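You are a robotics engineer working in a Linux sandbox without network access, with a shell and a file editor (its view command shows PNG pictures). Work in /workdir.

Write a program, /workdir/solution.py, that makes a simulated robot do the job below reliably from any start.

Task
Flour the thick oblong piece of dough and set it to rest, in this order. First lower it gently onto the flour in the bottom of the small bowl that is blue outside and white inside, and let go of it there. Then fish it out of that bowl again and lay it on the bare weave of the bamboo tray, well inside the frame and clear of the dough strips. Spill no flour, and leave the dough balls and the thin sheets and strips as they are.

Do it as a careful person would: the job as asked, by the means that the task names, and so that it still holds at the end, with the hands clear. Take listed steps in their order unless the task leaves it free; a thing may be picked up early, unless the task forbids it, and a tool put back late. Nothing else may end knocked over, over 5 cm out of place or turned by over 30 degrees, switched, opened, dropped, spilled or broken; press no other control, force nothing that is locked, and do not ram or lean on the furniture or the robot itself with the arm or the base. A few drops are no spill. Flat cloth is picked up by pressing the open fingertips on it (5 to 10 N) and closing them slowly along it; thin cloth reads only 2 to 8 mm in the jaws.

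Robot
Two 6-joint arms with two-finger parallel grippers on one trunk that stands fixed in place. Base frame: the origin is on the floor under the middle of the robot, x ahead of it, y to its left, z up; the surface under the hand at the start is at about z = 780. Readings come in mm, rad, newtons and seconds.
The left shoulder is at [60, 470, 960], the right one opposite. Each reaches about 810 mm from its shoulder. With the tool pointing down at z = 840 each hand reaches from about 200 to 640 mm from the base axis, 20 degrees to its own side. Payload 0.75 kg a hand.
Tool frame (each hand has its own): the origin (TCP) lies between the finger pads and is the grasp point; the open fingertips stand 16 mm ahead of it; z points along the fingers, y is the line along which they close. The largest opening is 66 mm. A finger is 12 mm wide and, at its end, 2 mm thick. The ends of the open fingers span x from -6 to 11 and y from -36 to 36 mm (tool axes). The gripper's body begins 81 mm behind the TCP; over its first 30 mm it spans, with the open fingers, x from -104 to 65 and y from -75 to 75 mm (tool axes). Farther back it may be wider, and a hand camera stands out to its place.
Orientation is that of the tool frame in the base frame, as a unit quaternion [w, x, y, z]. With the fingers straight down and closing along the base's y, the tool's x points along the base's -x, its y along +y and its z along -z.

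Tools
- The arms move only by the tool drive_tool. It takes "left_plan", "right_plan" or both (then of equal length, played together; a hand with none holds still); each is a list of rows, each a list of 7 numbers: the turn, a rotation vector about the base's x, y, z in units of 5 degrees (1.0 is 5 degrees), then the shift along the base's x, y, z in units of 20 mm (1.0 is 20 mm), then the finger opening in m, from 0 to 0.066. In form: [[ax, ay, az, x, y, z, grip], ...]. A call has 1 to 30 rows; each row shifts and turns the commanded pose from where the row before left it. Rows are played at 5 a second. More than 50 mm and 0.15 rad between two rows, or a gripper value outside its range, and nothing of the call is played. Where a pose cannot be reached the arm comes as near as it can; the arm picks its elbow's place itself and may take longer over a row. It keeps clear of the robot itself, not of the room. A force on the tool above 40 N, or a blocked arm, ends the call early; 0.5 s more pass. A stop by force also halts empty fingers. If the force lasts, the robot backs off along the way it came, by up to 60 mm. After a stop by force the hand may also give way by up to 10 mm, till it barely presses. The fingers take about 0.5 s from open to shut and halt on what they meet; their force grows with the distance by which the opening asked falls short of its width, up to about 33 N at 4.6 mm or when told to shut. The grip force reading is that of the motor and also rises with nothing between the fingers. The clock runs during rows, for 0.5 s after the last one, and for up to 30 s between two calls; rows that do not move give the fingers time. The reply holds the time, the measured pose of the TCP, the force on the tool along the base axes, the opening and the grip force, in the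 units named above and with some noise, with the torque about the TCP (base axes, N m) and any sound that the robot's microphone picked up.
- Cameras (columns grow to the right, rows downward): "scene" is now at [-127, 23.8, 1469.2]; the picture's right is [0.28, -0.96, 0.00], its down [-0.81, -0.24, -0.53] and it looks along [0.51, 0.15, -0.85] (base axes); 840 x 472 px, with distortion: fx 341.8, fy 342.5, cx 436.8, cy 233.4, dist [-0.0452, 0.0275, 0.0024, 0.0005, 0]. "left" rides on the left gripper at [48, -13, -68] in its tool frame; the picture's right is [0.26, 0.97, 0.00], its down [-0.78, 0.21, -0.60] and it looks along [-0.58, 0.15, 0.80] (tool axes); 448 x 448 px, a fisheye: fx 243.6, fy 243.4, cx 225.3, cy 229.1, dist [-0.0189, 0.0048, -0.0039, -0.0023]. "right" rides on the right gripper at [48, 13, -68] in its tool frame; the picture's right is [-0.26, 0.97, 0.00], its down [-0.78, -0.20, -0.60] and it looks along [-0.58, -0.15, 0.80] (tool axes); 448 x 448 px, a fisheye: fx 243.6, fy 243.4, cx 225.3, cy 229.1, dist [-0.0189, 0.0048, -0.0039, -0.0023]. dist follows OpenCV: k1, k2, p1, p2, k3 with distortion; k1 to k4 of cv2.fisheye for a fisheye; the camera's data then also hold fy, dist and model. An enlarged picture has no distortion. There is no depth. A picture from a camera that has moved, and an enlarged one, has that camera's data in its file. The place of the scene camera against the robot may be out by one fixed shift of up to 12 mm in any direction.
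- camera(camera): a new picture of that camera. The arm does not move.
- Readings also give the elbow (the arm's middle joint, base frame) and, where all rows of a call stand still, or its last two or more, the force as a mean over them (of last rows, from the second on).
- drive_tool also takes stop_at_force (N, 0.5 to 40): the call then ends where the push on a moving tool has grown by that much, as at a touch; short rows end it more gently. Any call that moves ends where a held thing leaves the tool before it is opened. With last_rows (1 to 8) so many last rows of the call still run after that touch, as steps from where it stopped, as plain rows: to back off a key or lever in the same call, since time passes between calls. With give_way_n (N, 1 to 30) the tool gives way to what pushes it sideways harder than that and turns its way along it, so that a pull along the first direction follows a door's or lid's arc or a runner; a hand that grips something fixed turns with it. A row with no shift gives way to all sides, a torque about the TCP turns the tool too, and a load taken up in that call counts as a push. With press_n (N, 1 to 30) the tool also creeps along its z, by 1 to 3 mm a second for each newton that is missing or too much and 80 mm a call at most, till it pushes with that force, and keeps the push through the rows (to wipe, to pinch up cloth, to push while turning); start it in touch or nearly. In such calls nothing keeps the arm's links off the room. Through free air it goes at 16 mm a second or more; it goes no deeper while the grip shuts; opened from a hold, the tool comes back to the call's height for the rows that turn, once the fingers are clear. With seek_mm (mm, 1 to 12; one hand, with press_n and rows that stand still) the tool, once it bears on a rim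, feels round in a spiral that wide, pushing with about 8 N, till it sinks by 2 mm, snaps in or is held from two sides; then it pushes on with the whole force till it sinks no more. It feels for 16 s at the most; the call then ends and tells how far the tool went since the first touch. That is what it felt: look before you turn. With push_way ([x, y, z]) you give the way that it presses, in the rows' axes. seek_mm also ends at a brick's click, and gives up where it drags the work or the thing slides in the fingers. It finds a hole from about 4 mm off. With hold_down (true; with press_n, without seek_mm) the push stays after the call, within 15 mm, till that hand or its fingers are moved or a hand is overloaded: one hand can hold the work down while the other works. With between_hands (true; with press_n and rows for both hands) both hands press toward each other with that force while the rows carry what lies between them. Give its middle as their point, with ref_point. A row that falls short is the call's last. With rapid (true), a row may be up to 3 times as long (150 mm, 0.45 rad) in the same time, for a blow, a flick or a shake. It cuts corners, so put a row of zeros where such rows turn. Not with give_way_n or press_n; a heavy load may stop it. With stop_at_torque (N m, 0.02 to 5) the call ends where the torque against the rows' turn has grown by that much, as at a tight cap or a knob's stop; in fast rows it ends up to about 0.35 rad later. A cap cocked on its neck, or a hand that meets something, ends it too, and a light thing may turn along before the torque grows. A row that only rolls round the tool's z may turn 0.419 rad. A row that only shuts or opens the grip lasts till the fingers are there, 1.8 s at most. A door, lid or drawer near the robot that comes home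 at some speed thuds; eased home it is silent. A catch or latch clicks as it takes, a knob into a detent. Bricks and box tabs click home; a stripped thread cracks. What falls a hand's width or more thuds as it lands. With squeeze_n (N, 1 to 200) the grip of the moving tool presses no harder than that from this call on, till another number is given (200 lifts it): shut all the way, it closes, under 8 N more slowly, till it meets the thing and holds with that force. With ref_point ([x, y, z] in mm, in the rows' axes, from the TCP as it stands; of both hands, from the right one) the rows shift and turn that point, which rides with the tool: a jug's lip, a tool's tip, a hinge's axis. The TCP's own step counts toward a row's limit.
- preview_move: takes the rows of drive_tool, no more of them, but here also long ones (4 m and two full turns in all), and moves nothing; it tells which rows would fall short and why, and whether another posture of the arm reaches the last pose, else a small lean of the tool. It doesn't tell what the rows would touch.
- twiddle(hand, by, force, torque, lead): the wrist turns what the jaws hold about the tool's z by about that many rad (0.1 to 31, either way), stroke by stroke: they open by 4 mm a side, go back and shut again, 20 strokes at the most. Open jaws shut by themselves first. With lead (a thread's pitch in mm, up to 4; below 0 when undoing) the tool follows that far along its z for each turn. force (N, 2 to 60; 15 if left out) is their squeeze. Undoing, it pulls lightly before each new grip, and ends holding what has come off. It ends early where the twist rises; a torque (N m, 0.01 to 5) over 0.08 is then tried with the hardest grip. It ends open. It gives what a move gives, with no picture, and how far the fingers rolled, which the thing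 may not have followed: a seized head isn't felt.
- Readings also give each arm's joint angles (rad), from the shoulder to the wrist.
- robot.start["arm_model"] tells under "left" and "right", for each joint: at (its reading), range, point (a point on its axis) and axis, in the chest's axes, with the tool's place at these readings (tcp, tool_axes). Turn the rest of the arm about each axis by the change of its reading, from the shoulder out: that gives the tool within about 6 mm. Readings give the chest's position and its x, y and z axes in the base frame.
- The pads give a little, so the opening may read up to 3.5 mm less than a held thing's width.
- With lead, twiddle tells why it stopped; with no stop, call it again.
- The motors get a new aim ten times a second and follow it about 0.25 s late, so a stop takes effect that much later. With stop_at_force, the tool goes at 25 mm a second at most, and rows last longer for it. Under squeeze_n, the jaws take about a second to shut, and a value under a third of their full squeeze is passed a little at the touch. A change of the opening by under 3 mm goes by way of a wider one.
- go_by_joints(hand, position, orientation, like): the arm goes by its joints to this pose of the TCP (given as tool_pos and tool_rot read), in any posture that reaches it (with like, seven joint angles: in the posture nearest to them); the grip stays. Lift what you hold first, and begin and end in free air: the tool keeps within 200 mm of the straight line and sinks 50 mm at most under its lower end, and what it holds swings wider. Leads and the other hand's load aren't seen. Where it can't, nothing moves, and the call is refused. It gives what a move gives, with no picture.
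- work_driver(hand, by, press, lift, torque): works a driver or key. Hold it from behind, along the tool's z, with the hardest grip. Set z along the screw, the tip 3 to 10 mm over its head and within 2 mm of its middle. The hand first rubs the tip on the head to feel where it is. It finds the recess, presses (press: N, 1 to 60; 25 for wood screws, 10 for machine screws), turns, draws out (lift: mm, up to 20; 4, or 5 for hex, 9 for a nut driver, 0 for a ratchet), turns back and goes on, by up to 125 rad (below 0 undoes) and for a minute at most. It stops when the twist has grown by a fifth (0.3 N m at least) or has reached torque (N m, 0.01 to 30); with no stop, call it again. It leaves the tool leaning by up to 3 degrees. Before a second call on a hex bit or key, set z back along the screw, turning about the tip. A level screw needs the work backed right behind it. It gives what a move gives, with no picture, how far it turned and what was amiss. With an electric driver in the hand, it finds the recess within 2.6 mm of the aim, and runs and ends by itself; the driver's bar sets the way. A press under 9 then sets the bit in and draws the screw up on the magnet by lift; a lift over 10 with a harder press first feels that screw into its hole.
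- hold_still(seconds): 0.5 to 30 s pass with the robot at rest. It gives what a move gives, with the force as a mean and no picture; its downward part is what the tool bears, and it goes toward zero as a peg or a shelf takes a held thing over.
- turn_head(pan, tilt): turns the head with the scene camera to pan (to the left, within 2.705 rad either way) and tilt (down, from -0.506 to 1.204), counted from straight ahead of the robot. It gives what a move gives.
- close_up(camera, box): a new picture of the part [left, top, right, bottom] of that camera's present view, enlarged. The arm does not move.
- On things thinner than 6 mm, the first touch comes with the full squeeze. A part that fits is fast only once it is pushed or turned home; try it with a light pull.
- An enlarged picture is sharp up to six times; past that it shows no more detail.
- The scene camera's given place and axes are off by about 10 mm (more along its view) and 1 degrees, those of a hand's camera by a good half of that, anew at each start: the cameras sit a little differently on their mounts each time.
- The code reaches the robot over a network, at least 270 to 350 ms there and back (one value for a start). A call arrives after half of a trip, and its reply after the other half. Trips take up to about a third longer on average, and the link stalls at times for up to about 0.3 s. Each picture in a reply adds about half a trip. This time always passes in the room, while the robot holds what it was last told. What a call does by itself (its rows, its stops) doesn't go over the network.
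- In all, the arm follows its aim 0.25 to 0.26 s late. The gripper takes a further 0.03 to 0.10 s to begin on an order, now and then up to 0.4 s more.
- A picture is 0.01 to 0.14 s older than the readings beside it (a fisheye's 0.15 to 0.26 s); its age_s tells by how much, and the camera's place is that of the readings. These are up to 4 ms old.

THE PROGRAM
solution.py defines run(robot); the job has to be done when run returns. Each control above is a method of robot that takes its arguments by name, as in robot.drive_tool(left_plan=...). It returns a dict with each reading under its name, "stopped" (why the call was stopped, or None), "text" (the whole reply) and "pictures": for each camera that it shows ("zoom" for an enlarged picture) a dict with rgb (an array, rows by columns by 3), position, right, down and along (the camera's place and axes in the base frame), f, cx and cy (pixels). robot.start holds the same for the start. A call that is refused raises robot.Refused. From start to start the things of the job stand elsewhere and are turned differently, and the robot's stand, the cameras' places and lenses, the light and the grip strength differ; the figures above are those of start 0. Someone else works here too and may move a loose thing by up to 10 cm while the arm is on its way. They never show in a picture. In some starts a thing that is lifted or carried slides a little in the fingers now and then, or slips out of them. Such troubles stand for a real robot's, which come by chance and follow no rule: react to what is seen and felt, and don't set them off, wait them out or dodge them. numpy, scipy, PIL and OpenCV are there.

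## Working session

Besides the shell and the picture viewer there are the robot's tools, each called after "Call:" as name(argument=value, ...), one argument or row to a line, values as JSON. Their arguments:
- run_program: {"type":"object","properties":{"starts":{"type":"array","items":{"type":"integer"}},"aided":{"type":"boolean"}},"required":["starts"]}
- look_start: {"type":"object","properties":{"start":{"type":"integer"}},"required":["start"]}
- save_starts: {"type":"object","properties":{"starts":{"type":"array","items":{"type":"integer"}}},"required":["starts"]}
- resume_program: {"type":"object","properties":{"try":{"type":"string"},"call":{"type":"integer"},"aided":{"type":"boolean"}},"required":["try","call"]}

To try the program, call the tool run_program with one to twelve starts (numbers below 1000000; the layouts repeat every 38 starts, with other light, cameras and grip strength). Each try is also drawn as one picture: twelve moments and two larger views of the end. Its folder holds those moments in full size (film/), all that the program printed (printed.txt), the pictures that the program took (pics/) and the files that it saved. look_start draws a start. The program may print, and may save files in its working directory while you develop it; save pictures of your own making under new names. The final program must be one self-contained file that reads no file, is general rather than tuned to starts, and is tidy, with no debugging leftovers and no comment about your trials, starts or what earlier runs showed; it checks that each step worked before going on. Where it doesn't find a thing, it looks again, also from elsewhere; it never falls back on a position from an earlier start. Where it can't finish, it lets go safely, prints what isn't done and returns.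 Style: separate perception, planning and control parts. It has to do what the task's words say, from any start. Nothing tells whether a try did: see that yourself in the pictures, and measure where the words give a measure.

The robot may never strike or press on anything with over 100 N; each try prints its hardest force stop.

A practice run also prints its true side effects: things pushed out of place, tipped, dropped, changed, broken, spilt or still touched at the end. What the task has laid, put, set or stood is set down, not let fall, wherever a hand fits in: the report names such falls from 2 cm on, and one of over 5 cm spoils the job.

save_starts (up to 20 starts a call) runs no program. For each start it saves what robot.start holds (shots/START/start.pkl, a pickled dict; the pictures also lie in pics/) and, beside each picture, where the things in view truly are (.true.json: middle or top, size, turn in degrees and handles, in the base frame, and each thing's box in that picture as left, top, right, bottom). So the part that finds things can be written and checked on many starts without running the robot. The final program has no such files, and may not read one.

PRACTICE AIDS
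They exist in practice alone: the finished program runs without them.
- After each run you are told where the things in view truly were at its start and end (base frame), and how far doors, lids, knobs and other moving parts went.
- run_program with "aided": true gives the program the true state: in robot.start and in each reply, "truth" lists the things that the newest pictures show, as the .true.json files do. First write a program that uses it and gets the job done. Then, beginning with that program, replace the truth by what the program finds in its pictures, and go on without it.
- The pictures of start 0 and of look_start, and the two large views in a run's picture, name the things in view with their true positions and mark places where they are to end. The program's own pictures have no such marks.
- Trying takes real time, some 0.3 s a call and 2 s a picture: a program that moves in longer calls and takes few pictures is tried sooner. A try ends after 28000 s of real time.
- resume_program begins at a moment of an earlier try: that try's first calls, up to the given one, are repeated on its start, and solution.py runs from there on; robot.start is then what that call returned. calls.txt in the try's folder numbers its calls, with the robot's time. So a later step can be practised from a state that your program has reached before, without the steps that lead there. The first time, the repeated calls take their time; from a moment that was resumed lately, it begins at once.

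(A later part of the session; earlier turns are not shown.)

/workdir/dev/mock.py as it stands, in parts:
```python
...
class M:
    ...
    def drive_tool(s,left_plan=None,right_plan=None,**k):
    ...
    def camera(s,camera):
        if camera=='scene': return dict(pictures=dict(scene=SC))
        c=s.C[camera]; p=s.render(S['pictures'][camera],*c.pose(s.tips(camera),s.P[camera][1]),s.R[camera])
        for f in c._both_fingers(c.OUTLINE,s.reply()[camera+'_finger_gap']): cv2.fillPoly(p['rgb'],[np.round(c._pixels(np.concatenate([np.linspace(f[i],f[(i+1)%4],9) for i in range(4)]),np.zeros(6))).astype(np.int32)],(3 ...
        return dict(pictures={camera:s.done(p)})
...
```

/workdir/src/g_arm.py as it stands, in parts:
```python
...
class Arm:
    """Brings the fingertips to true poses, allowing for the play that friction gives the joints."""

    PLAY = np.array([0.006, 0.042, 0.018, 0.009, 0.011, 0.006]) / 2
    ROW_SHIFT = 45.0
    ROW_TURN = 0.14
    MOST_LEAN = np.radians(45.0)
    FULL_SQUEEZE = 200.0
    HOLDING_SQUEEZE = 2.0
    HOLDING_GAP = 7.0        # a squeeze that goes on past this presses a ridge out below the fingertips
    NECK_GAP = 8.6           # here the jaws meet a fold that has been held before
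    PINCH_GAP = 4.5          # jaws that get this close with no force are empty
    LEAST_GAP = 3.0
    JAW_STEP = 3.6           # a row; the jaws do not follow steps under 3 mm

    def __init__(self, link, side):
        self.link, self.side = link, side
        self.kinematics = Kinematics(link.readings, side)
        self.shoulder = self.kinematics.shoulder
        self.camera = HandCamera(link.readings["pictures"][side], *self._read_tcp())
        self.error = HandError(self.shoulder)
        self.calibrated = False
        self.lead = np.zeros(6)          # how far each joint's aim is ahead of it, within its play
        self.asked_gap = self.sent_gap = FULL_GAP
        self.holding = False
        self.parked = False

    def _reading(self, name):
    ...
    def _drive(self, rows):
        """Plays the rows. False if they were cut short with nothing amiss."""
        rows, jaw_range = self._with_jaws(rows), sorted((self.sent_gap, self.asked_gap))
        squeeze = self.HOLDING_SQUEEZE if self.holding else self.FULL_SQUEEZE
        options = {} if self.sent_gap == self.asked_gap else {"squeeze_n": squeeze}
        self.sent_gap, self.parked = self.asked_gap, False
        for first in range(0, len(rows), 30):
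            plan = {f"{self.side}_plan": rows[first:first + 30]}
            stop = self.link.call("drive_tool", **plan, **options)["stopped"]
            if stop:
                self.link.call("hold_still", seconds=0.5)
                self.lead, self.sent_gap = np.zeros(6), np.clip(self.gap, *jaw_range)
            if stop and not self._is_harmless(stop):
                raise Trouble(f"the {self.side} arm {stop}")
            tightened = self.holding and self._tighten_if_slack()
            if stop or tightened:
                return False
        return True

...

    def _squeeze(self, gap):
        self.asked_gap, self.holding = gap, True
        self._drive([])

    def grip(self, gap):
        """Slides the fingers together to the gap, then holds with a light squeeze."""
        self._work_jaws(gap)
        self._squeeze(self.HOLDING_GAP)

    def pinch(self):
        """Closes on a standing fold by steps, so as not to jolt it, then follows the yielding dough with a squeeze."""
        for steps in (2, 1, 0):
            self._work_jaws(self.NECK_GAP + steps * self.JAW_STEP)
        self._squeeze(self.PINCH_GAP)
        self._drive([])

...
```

Call:
resume_program(
  try="108_start306",
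  call=89,
  aided=true,
)

```text
start 306: the program ran to its end; ended at 177 s after 7 calls; force stops 0; side effects: none; picture: runs/109_start306/film.png
truly, at the start (base frame, mm): flattened dough piece middle [427.0, -265.0, 784.0]; cereal bowl middle [328.0, -4.0, 814.0], turned -60.0 degrees; bamboo tray middle [730.0, 373.0, 796.0], turned -90.0 degrees; dough lump middle [616.0, 24.0, 827.0]; floury dough bowl middle [608.0, 8.0, 827.0], turned -90.0 degrees
truly, at the end (base frame, mm): flattened dough piece middle [355.0, 239.0, 789.0]; cereal bowl middle [328.0, -4.0, 814.0], turned -60.0 degrees; bamboo tray middle [730.0, 373.0, 796.0], turned -90.0 degrees; pasta machine crank middle [503.0, -545.0, 871.0], turned to -0.0 degrees (shut 0.0, open 360.0); plain roller middle [566.0, -598.0, 880.0], turned to -0.0 degrees (shut 0.0, open 360.0); left wide noodle roller middle [563.0, -649.0, 887.0], turned to 0.0 degrees (shut 0.0, open 360.0); right wide noodle roller middle [562.0, -666.0, 887.0], turned to 0.0 degrees (shut 0.0, open 360.0); left fine noodle roller middle [561.0, -685.0, 887.0], turned to 0.0 degrees (shut 0.0, open 360.0); dough lump middle [616.0, 24.0, 827.0]; right fine noodle roller middle [560.0, -702.0, 887.0], turned to 0.0 degrees (shut 0.0, open 360.0); floury dough bowl middle [608.0, 8.0, 827.0], turned -90.0 degrees; thickness dial middle [668.0, -586.0, 880.0], turned to 45.0 degrees (shut 0.0, open 270.0); purple spatula middle [522.0, -346.0, 784.0], turned -151.0 degrees
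truly, parts that move: pasta machine crank turns from 0 (shut) to 360 (open) degrees: -0 at the start, -0 to -0 on the way, -0 at the end; plain roller turns from 0 (shut) to 360 (open) degrees: -0 at the start, -0 to -0 on the way, -0 at the end; right wide noodle roller turns from 0 (shut) to 360 (open) degrees: 0 at the start, 0 to 0 on the way, 0 at the end; left wide noodle roller turns from 0 (shut) to 360 (open) degrees: 0 at the start, 0 to 0 on the way, 0 at the end; left fine noodle roller turns from 0 (shut) to 360 (open) degrees: 0 at the start, 0 to 0 on the way, 0 at the end; right fine noodle roller turns from 0 (shut) to 360 (open) degrees: 0 at the start, 0 to 0 on the way, 0 at the end; thickness dial turns from 0 (shut) to 270 (open) degrees: 45 at the start, 45 to 45 on the way, 45 at the end
   pic [[-6.0, 2.0, -117.0]]
hold_still 170.7 [361.5, 235.9, 906.1] 5.5 0.0 None
   pic [[-6.0, 3.0, -117.0]]
hold_still 172.7 [361.7, 235.6, 906.2] 5.5 0.0 None
   pic [[-7.0, 3.0, -117.0]]
drive_tool 176.0 [361.9, 235.2, 906.2] 38.2 0.0 None
   pic [[-7.0, 4.0, -117.0]]
```

```bash
cd /workdir; cat > solution.py <<'E'
import numpy as np
def run(robot):
    h='left'
    def show(tag,r): print(tag,r.get('t'),r.get(h+'_tool_pos'),r.get(h+'_finger_gap'),r.get(h+'_finger_force'),r.get('stopped'))
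    def pic():
        r=robot.camera(camera=h)
        print('   pic',[(t['name'],t['centre']) for t in r.get('truth',[]) if t['name'].startswith('flatt')])
    show('mv',robot.drive_tool(left_plan=[[0,0,0,0.15,1.2,0,0.0045]]*6))
    pic()
    show('open',robot.drive_tool(left_plan=[[0,0,0,0,0,0,0.04]]*2,squeeze_n=200))
    pic()
    show('up',robot.drive_tool(left_plan=[[0,0,0,0,0,1,0.04]]*2))
E
```

```text
(no output)
```

Call:
resume_program(
  try="108_start306",
  call=88,
  aided=true,
)

```text
start 306: the program ran to its end; ended at 172 s after 5 calls; force stops 0; side effects: none; picture: runs/110_start306/film.png
truly, at the start (base frame, mm): flattened dough piece middle [427.0, -265.0, 784.0]; cereal bowl middle [328.0, -4.0, 814.0], turned -60.0 degrees; bamboo tray middle [730.0, 373.0, 796.0], turned -90.0 degrees; dough lump middle [616.0, 24.0, 827.0]; floury dough bowl middle [608.0, 8.0, 827.0], turned -90.0 degrees
truly, at the end (base frame, mm): flattened dough piece middle [348.0, 128.0, 788.0]; cereal bowl middle [328.0, -4.0, 814.0], turned -60.0 degrees; bamboo tray middle [730.0, 373.0, 796.0], turned -90.0 degrees; pasta machine crank middle [503.0, -545.0, 871.0], turned to -0.0 degrees (shut 0.0, open 360.0); dough lump middle [616.0, 24.0, 827.0]; floury dough bowl middle [608.0, 8.0, 827.0], turned -90.0 degrees; plain roller middle [566.0, -598.0, 880.0], turned to -0.0 degrees (shut 0.0, open 360.0); left wide noodle roller middle [563.0, -649.0, 887.0], turned to 0.0 degrees (shut 0.0, open 360.0); right wide noodle roller middle [562.0, -666.0, 887.0], turned to 0.0 degrees (shut 0.0, open 360.0); left fine noodle roller middle [561.0, -685.0, 887.0], turned to 0.0 degrees (shut 0.0, open 360.0); right fine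 noodle roller middle [560.0, -702.0, 887.0], turned to 0.0 degrees (shut 0.0, open 360.0); thickness dial middle [668.0, -586.0, 880.0], turned to 45.0 degrees (shut 0.0, open 270.0); purple spatula middle [522.0, -346.0, 784.0], turned -151.0 degrees
truly, parts that move: pasta machine crank turns from 0 (shut) to 360 (open) degrees: -0 at the start, -0 to -0 on the way, -0 at the end; plain roller turns from 0 (shut) to 360 (open) degrees: -0 at the start, -0 to -0 on the way, -0 at the end; right wide noodle roller turns from 0 (shut) to 360 (open) degrees: 0 at the start, 0 to 0 on the way, 0 at the end; thickness dial turns from 0 (shut) to 270 (open) degrees: 45 at the start, 45 to 45 on the way, 45 at the end; left wide noodle roller turns from 0 (shut) to 360 (open) degrees: 0 at the start, 0 to 0 on the way, 0 at the end; left fine noodle roller turns from 0 (shut) to 360 (open) degrees: 0 at the start, 0 to 0 on the way, 0 at the end; right fine noodle roller turns from 0 (shut) to 360 (open) degrees: 0 at the start, 0 to 0 on the way, 0 at the end
mv 167.4 [348.4, 127.3, 912.0] 7.3 1.1 None
   pic [('flattened dough piece', [350.0, 126.0, 889.0])]
open 169.6 [348.1, 128.3, 911.8] 40.2 0.0 None
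   pic [('flattened dough piece', [348.0, 128.0, 788.0])]
up 171.5 [347.1, 129.2, 947.1] 40.2 0.1 None
```

```bash
cd /workdir/dev; for s in 299 300 301 306; do echo $s $(grep -B2 '] t[0-9]* pinch' ../runs/108_start$s/printed.txt | grep sink | head -2| cut -d' ' -f1) $(grep -A1 ' pinch' ../runs/108_start$s/printed.txt | tail -1 | cut -d' ' -f3); done; sed -i 's/for _ in range(2):/for _ in range(3):/' hx.py; python hx.py left "ramp(15.8); [j([g],200) for g in (12.2,8.6)]; j([4.5],4); j([4.5])"
```

```text
299 [115] [116] l
300 [80] [81] l
301 [89] [90] l
306 [80] [81] l
```

Call:
resume_program(
  try="108_start306",
  call=81,
  aided=true,
)

```text
start 306: the program ran to its end; ended at 181 s after 16 calls; force stops 0; side effects: dough piece is still touched; picture: runs/111_start306/film.png
truly, at the start (base frame, mm): flattened dough piece middle [427.0, -265.0, 784.0]; cereal bowl middle [328.0, -4.0, 814.0], turned -60.0 degrees; bamboo tray middle [730.0, 373.0, 796.0], turned -90.0 degrees; dough lump middle [616.0, 24.0, 827.0]; floury dough bowl middle [608.0, 8.0, 827.0], turned -90.0 degrees
truly, at the end (base frame, mm): flattened dough piece middle [331.0, -8.0, 883.0]; cereal bowl middle [328.0, -4.0, 814.0], turned -60.0 degrees; bamboo tray middle [730.0, 373.0, 796.0], turned -90.0 degrees; pasta machine crank middle [503.0, -545.0, 871.0], turned to -0.0 degrees (shut 0.0, open 360.0); floury dough bowl middle [608.0, 8.0, 827.0], turned -90.0 degrees; dough lump middle [616.0, 24.0, 827.0]; plain roller middle [566.0, -598.0, 880.0], turned to -0.0 degrees (shut 0.0, open 360.0); left wide noodle roller middle [563.0, -649.0, 887.0], turned to 0.0 degrees (shut 0.0, open 360.0); right wide noodle roller middle [562.0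, -666.0, 887.0], turned to 0.0 degrees (shut 0.0, open 360.0); left fine noodle roller middle [561.0, -685.0, 887.0], turned to 0.0 degrees (shut 0.0, open 360.0); right fine noodle roller middle [560.0, -702.0, 887.0], turned to 0.0 degrees (shut 0.0, open 360.0); purple spatula middle [522.0, -346.0, 784.0], turned -151.0 degrees; thickness dial middle [668.0, -586.0, 880.0], turned to 45.0 degrees (shut 0.0, open 270.0)
truly, parts that move: pasta machine crank turns from 0 (shut) to 360 (open) degrees: -0 at the start, -0 to -0 on the way, -0 at the end; plain roller turns from 0 (shut) to 360 (open) degrees: -0 at the start, -0 to -0 on the way, -0 at the end; right wide noodle roller turns from 0 (shut) to 360 (open) degrees: 0 at the start, 0 to 0 on the way, 0 at the end; left wide noodle roller turns from 0 (shut) to 360 (open) degrees: 0 at the start, 0 to 0 on the way, 0 at the end; left fine noodle roller turns from 0 (shut) to 360 (open) degrees: 0 at the start, 0 to 0 on the way, 0 at the end; right fine noodle roller turns from 0 (shut) to 360 (open) degrees: 0 at the start, 0 to 0 on the way, 0 at the end; thickness dial turns from 0 (shut) to 270 (open) degrees: 45 at the start, 45 to 45 on the way, 45 at the end
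j15.8:15.7/0.0 j12.2:12.5/0.6 j8.6:7.5/1.4 j4.5:4.7/3.3STOP j4.5:4.7/3.1 z802[3, -3, -16] mv:4.6/3.3 mv:4.6/3.0 z860[3, -2, -20] mv:4.6/3.7 mv:4.6/3.2 mv:4.6/2.9 mv:4.6/3.6 mv:4.6/2.8 mv:4.6/3.4 z887[4, -4, -20]
```

Call:
resume_program(
  try="096_start266",
  call=108,
  aided=true,
)

```text
start 266: the program ran to its end; ended at 209 s after 16 calls; force stops 0; side effects: dough piece is still touched; picture: runs/112_start266/film.png
truly, at the start (base frame, mm): flattened dough piece middle [427.0, -165.0, 784.0]; cereal bowl middle [283.0, 183.0, 814.0], turned -112.0 degrees; bamboo tray middle [730.0, 472.0, 796.0], turned -90.0 degrees; floury dough bowl middle [608.0, 108.0, 827.0], turned -90.0 degrees; dough lump middle [616.0, 124.0, 827.0]; purple spatula middle [522.0, -246.0, 784.0], turned -151.0 degrees
truly, at the end (base frame, mm): flattened dough piece middle [283.0, 187.0, 877.0]; cereal bowl middle [283.0, 183.0, 814.0], turned -112.0 degrees; bamboo tray middle [730.0, 472.0, 796.0], turned -90.0 degrees; pasta machine crank middle [503.0, -445.0, 871.0], turned to -0.0 degrees (shut 0.0, open 360.0); left fine noodle roller middle [561.0, -585.0, 887.0], turned to 0.0 degrees (shut 0.0, open 360.0); right wide noodle roller middle [562.0, -567.0, 887.0], turned to 0.0 degrees (shut 0.0, open 360.0); right fine noodle roller middle [560.0, -602.0, 887.0], turned to 0.0 degrees (shut 0.0, open 360.0); left wide noodle roller middle [563.0, -550.0, 887.0], turned to 0.0 degrees (shut 0.0, open 360.0); plain roller middle [566.0, -498.0, 880.0], turned to -0.0 degrees (shut 0.0, open 360.0); floury dough bowl middle [608.0, 108.0, 827.0], turned -90.0 degrees; dough lump middle [616.0, 124.0, 827.0]; thickness dial middle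 [668.0, -486.0, 880.0], turned to 45.0 degrees (shut 0.0, open 270.0)
truly, parts that move: pasta machine crank turns from 0 (shut) to 360 (open) degrees: -0 at the start, -0 to -0 on the way, -0 at the end; right wide noodle roller turns from 0 (shut) to 360 (open) degrees: 0 at the start, 0 to 0 on the way, 0 at the end; left fine noodle roller turns from 0 (shut) to 360 (open) degrees: 0 at the start, 0 to 0 on the way, 0 at the end; right fine noodle roller turns from 0 (shut) to 360 (open) degrees: 0 at the start, 0 to 0 on the way, 0 at the end; plain roller turns from 0 (shut) to 360 (open) degrees: -0 at the start, -0 to -0 on the way, -0 at the end; thickness dial turns from 0 (shut) to 270 (open) degrees: 45 at the start, 45 to 45 on the way, 45 at the end; left wide noodle roller turns from 0 (shut) to 360 (open) degrees: 0 at the start, 0 to 0 on the way, 0 at the end
j15.8:15.5/0.4 j12.2:11.0/1.5 j8.6:8.5/2.6 j4.5:5.3/3.3STOP j4.5:5.3/2.9 z802[3, 2, -16] mv:5.2/3.6 mv:5.2/2.9 z870[1, 4, -19] mv:5.1/3.3 mv:5.1/2.7 mv:5.1/2.5 mv:5.1/3.1 mv:5.1/3.1 mv:5.1/2.6 z882[2, 2, -20]
```

Call:
resume_program(
  try="108_start299",
  call=116,
  aided=true,
)

```text
start 299: the program ran to its end; ended at 234 s after 16 calls; force stops 0; side effects: dough piece is still touched; picture: runs/113_start299/film.png
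truly, at the start (base frame, mm): flattened dough piece middle [427.0, -215.0, 784.0]; cereal bowl middle [364.0, 120.0, 814.0], turned -69.0 degrees; bamboo tray middle [730.0, 422.0, 796.0], turned -90.0 degrees; dough lump middle [616.0, 74.0, 827.0]; floury dough bowl middle [608.0, 58.0, 827.0], turned -90.0 degrees
truly, at the end (base frame, mm): flattened dough piece middle [367.0, 122.0, 878.0]; cereal bowl middle [364.0, 120.0, 814.0], turned -69.0 degrees; bamboo tray middle [730.0, 422.0, 796.0], turned -90.0 degrees; floury dough bowl middle [608.0, 58.0, 827.0], turned -90.0 degrees; dough lump middle [616.0, 74.0, 827.0]; pasta machine crank middle [503.0, -495.0, 871.0], turned to -0.0 degrees (shut 0.0, open 360.0); left wide noodle roller middle [563.0, -600.0, 887.0], turned to 0.0 degrees (shut 0.0, open 360.0); right wide noodle roller middle [562.0, -617.0, 887.0], turned to 0.0 degrees (shut 0.0, open 360.0); plain roller middle [566.0, -548.0, 880.0], turned to -0.0 degrees (shut 0.0, open 360.0); left fine noodle roller middle [561.0, -635.0, 887.0], turned to 0.0 degrees (shut 0.0, open 360.0); right fine noodle roller middle [560.0, -652.0, 887.0], turned to 0.0 degrees (shut 0.0, open 360.0); thickness dial middle [668.0, -536.0, 880.0], turned to 45.0 degrees (shut 0.0, open 270.0); purple spatula middle [522.0, -296.0, 784.0], turned -151.0 degrees
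truly, parts that move: pasta machine crank turns from 0 (shut) to 360 (open) degrees: -0 at the start, -0 to -0 on the way, -0 at the end; plain roller turns from 0 (shut) to 360 (open) degrees: -0 at the start, -0 to -0 on the way, -0 at the end; left wide noodle roller turns from 0 (shut) to 360 (open) degrees: 0 at the start, 0 to 0 on the way, 0 at the end; left fine noodle roller turns from 0 (shut) to 360 (open) degrees: 0 at the start, 0 to 0 on the way, 0 at the end; right wide noodle roller turns from 0 (shut) to 360 (open) degrees: 0 at the start, 0 to 0 on the way, 0 at the end; right fine noodle roller turns from 0 (shut) to 360 (open) degrees: 0 at the start, 0 to 0 on the way, 0 at the end; thickness dial turns from 0 (shut) to 270 (open) degrees: 45 at the start, 45 to 45 on the way, 45 at the end
j15.8:15.9/0.0 j12.2:11.9/0.2 j8.6:8.1/1.6 j4.5:5.5/3.3 j4.5:5.3/2.9 z797[0, -3, -11] mv:5.3/2.5 mv:5.3/2.8 z855[0, 0, -13] mv:5.3/2.5 mv:5.3/2.8 mv:5.3/2.6 mv:5.3/2.8 mv:5.3/2.4 mv:5.3/2.8 z876[0, -2, -14]
```

Call:
resume_program(
  try="108_start300",
  call=81,
  aided=true,
)

```text
start 300: the program ran to its end; ended at 174 s after 16 calls; force stops 0; side effects: dough piece is still touched; picture: runs/114_start300/film.png
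truly, at the start (base frame, mm): flattened dough piece middle [427.0, -215.0, 784.0]; cereal bowl middle [369.0, 94.0, 814.0], turned 107.0 degrees; bamboo tray middle [741.0, 439.0, 796.0], turned 89.0 degrees; purple spatula middle [522.0, -296.0, 784.0], turned -151.0 degrees; floury dough bowl middle [608.0, 58.0, 827.0], turned -90.0 degrees; dough lump middle [616.0, 74.0, 827.0]; rested dough strip middle [608.0, 468.0, 791.0], its own corners [[687.0, 451.0, 790.0], [687.0, 478.0, 791.0], [530.0, 484.0, 791.0], [529.0, 457.0, 791.0]], 100% lying open
truly, at the end (base frame, mm): flattened dough piece middle [371.0, 100.0, 881.0]; cereal bowl middle [369.0, 94.0, 814.0], turned 107.0 degrees; bamboo tray middle [741.0, 439.0, 796.0], turned 89.0 degrees; floury dough bowl middle [608.0, 58.0, 827.0], turned -90.0 degrees; dough lump middle [616.0, 74.0, 827.0]; pasta machine crank middle [503.0, -495.0, 871.0], turned to -0.0 degrees (shut 0.0, open 360.0); left wide noodle roller middle [563.0, -600.0, 887.0], turned to 0.0 degrees (shut 0.0, open 360.0); right wide noodle roller middle [562.0, -617.0, 887.0], turned to 0.0 degrees (shut 0.0, open 360.0); plain roller middle [566.0, -548.0, 880.0], turned to -0.0 degrees (shut 0.0, open 360.0); left fine noodle roller middle [561.0, -635.0, 887.0], turned to 0.0 degrees (shut 0.0, open 360.0); right fine noodle roller middle [560.0, -652.0, 887.0], turned to 0.0 degrees (shut 0.0, open 360.0); thickness dial middle [668.0, -536.0, 880.0], turned to 45.0 degrees (shut 0.0, open 270.0); purple spatula middle [522.0, -296.0, 784.0], turned -151.0 degrees
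truly, parts that move: pasta machine crank turns from 0 (shut) to 360 (open) degrees: -0 at the start, -0 to -0 on the way, -0 at the end; right wide noodle roller turns from 0 (shut) to 360 (open) degrees: 0 at the start, 0 to 0 on the way, 0 at the end; plain roller turns from 0 (shut) to 360 (open) degrees: -0 at the start, -0 to -0 on the way, -0 at the end; left wide noodle roller turns from 0 (shut) to 360 (open) degrees: 0 at the start, 0 to 0 on the way, 0 at the end; left fine noodle roller turns from 0 (shut) to 360 (open) degrees: 0 at the start, 0 to 0 on the way, 0 at the end; right fine noodle roller turns from 0 (shut) to 360 (open) degrees: 0 at the start, 0 to 0 on the way, 0 at the end; thickness dial turns from 0 (shut) to 270 (open) degrees: 45 at the start, 45 to 45 on the way, 45 at the end
j15.8:15.6/0.0 j12.2:11.6/1.3 j8.6:8.1/3.0 j4.5:6.1/2.7STOP j4.5:4.9/2.1STOP z800[4, 9, -14] mv:4.9/2.6 mv:4.9/2.5 z863[6, 10, -17] mv:5.0/2.3 mv:5.0/2.5 mv:5.0/2.6 mv:5.0/2.4 mv:5.0/2.9 mv:5.0/2.6 z883[6, 9, -18]
```

Call:
resume_program(
  try="108_start301",
  call=90,
  aided=true,
)

```text
start 301: the program ran to its end; ended at 191 s after 16 calls; force stops 0; side effects: dough piece is still touched; picture: runs/115_start301/film.png
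truly, at the start (base frame, mm): flattened dough piece middle [427.0, -215.0, 784.0]; cereal bowl middle [328.0, 64.0, 814.0], turned 55.0 degrees; bamboo tray middle [730.0, 422.0, 796.0], turned -90.0 degrees; dough lump middle [616.0, 74.0, 827.0]; floury dough bowl middle [608.0, 58.0, 827.0], turned -90.0 degrees
truly, at the end (base frame, mm): flattened dough piece middle [329.0, 73.0, 877.0]; cereal bowl middle [328.0, 64.0, 814.0], turned 55.0 degrees; bamboo tray middle [730.0, 422.0, 796.0], turned -90.0 degrees; floury dough bowl middle [608.0, 58.0, 827.0], turned -90.0 degrees; pasta machine crank middle [503.0, -495.0, 871.0], turned to -0.0 degrees (shut 0.0, open 360.0); dough lump middle [616.0, 74.0, 827.0]; left wide noodle roller middle [563.0, -600.0, 887.0], turned to 0.0 degrees (shut 0.0, open 360.0); right wide noodle roller middle [562.0, -617.0, 887.0], turned to 0.0 degrees (shut 0.0, open 360.0); plain roller middle [566.0, -548.0, 880.0], turned to -0.0 degrees (shut 0.0, open 360.0); left fine noodle roller middle [561.0, -635.0, 887.0], turned to 0.0 degrees (shut 0.0, open 360.0); right fine noodle roller middle [560.0, -652.0, 887.0], turned to 0.0 degrees (shut 0.0, open 360.0); thickness dial middle [668.0, -536.0, 880.0], turned to 45.0 degrees (shut 0.0, open 270.0); purple spatula middle [522.0, -296.0, 784.0], turned -151.0 degrees
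truly, parts that move: pasta machine crank turns from 0 (shut) to 360 (open) degrees: -0 at the start, -0 to -0 on the way, -0 at the end; right fine noodle roller turns from 0 (shut) to 360 (open) degrees: 0 at the start, 0 to 0 on the way, 0 at the end; left wide noodle roller turns from 0 (shut) to 360 (open) degrees: 0 at the start, 0 to 0 on the way, 0 at the end; right wide noodle roller turns from 0 (shut) to 360 (open) degrees: 0 at the start, 0 to 0 on the way, 0 at the end; plain roller turns from 0 (shut) to 360 (open) degrees: -0 at the start, -0 to -0 on the way, -0 at the end; left fine noodle roller turns from 0 (shut) to 360 (open) degrees: 0 at the start, 0 to 0 on the way, 0 at the end; thickness dial turns from 0 (shut) to 270 (open) degrees: 45 at the start, 45 to 45 on the way, 45 at the end
j15.8:15.6/0.4 j12.2:12.1/0.6 j8.6:8.7/0.8 j4.5:2.9/20.6 j4.5:5.0/1.9 z802[-2, -4, -16] mv:5.0/2.0 mv:5.0/1.8 z860[-1, -3, -19] mv:5.0/1.8 mv:5.0/1.9 mv:5.0/2.3 mv:5.0/1.6 mv:5.0/1.3 mv:5.0/2.0 z880[-1, -5, -19]
```

```bash
cd /workdir; python - <<'E'
def sub(f,a,b):
    s=open(f).read(); assert s.count(a)==1,(f,a,s.count(a)); open(f,'w').write(s.replace(a,b))
g='src/g_arm.py'
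sub(g,"""    FULL_SQUEEZE = 200.0
    HOLDING_SQUEEZE = 2.0
""","""    FULL_SQUEEZE = 200.0     # N
    HOLDING_SQUEEZE = 2.0
    PINCH_SQUEEZE = 4.0
""")
sub(g,"""        self.holding = False
        self.parked = False
""","""        self.squeeze = self.HOLDING_SQUEEZE
        self.holding = False
        self.parked = False
""")
sub(g,"squeeze = self.HOLDING_SQUEEZE if self.holding else","squeeze = self.squeeze if self.holding else")
sub(g,'''    def _squeeze(self, gap):
        self.asked_gap, self.holding = gap, True
''','''    def _hold(self, gap, squeeze):
        self.asked_gap, self.squeeze, self.holding = gap, squeeze, True
''')
sub(g,"self._squeeze(self.HOLDING_GAP)","self._hold(self.HOLDING_GAP, self.HOLDING_SQUEEZE)")
sub(g,"self._squeeze(self.PINCH_GAP)","self._hold(self.PINCH_GAP, self.PINCH_SQUEEZE)")
E
dev/build.sh; cd dev; python mock.py "none" 2>&1 | tail -3
```

```text
1428 solution.py
  picked left [ 0.5  3.  16.7]
  released at [624. 377. 780.] fall -8 bowl off 433
Done: the floured dough rests on the tray's bare weave. | 91 | calls
```

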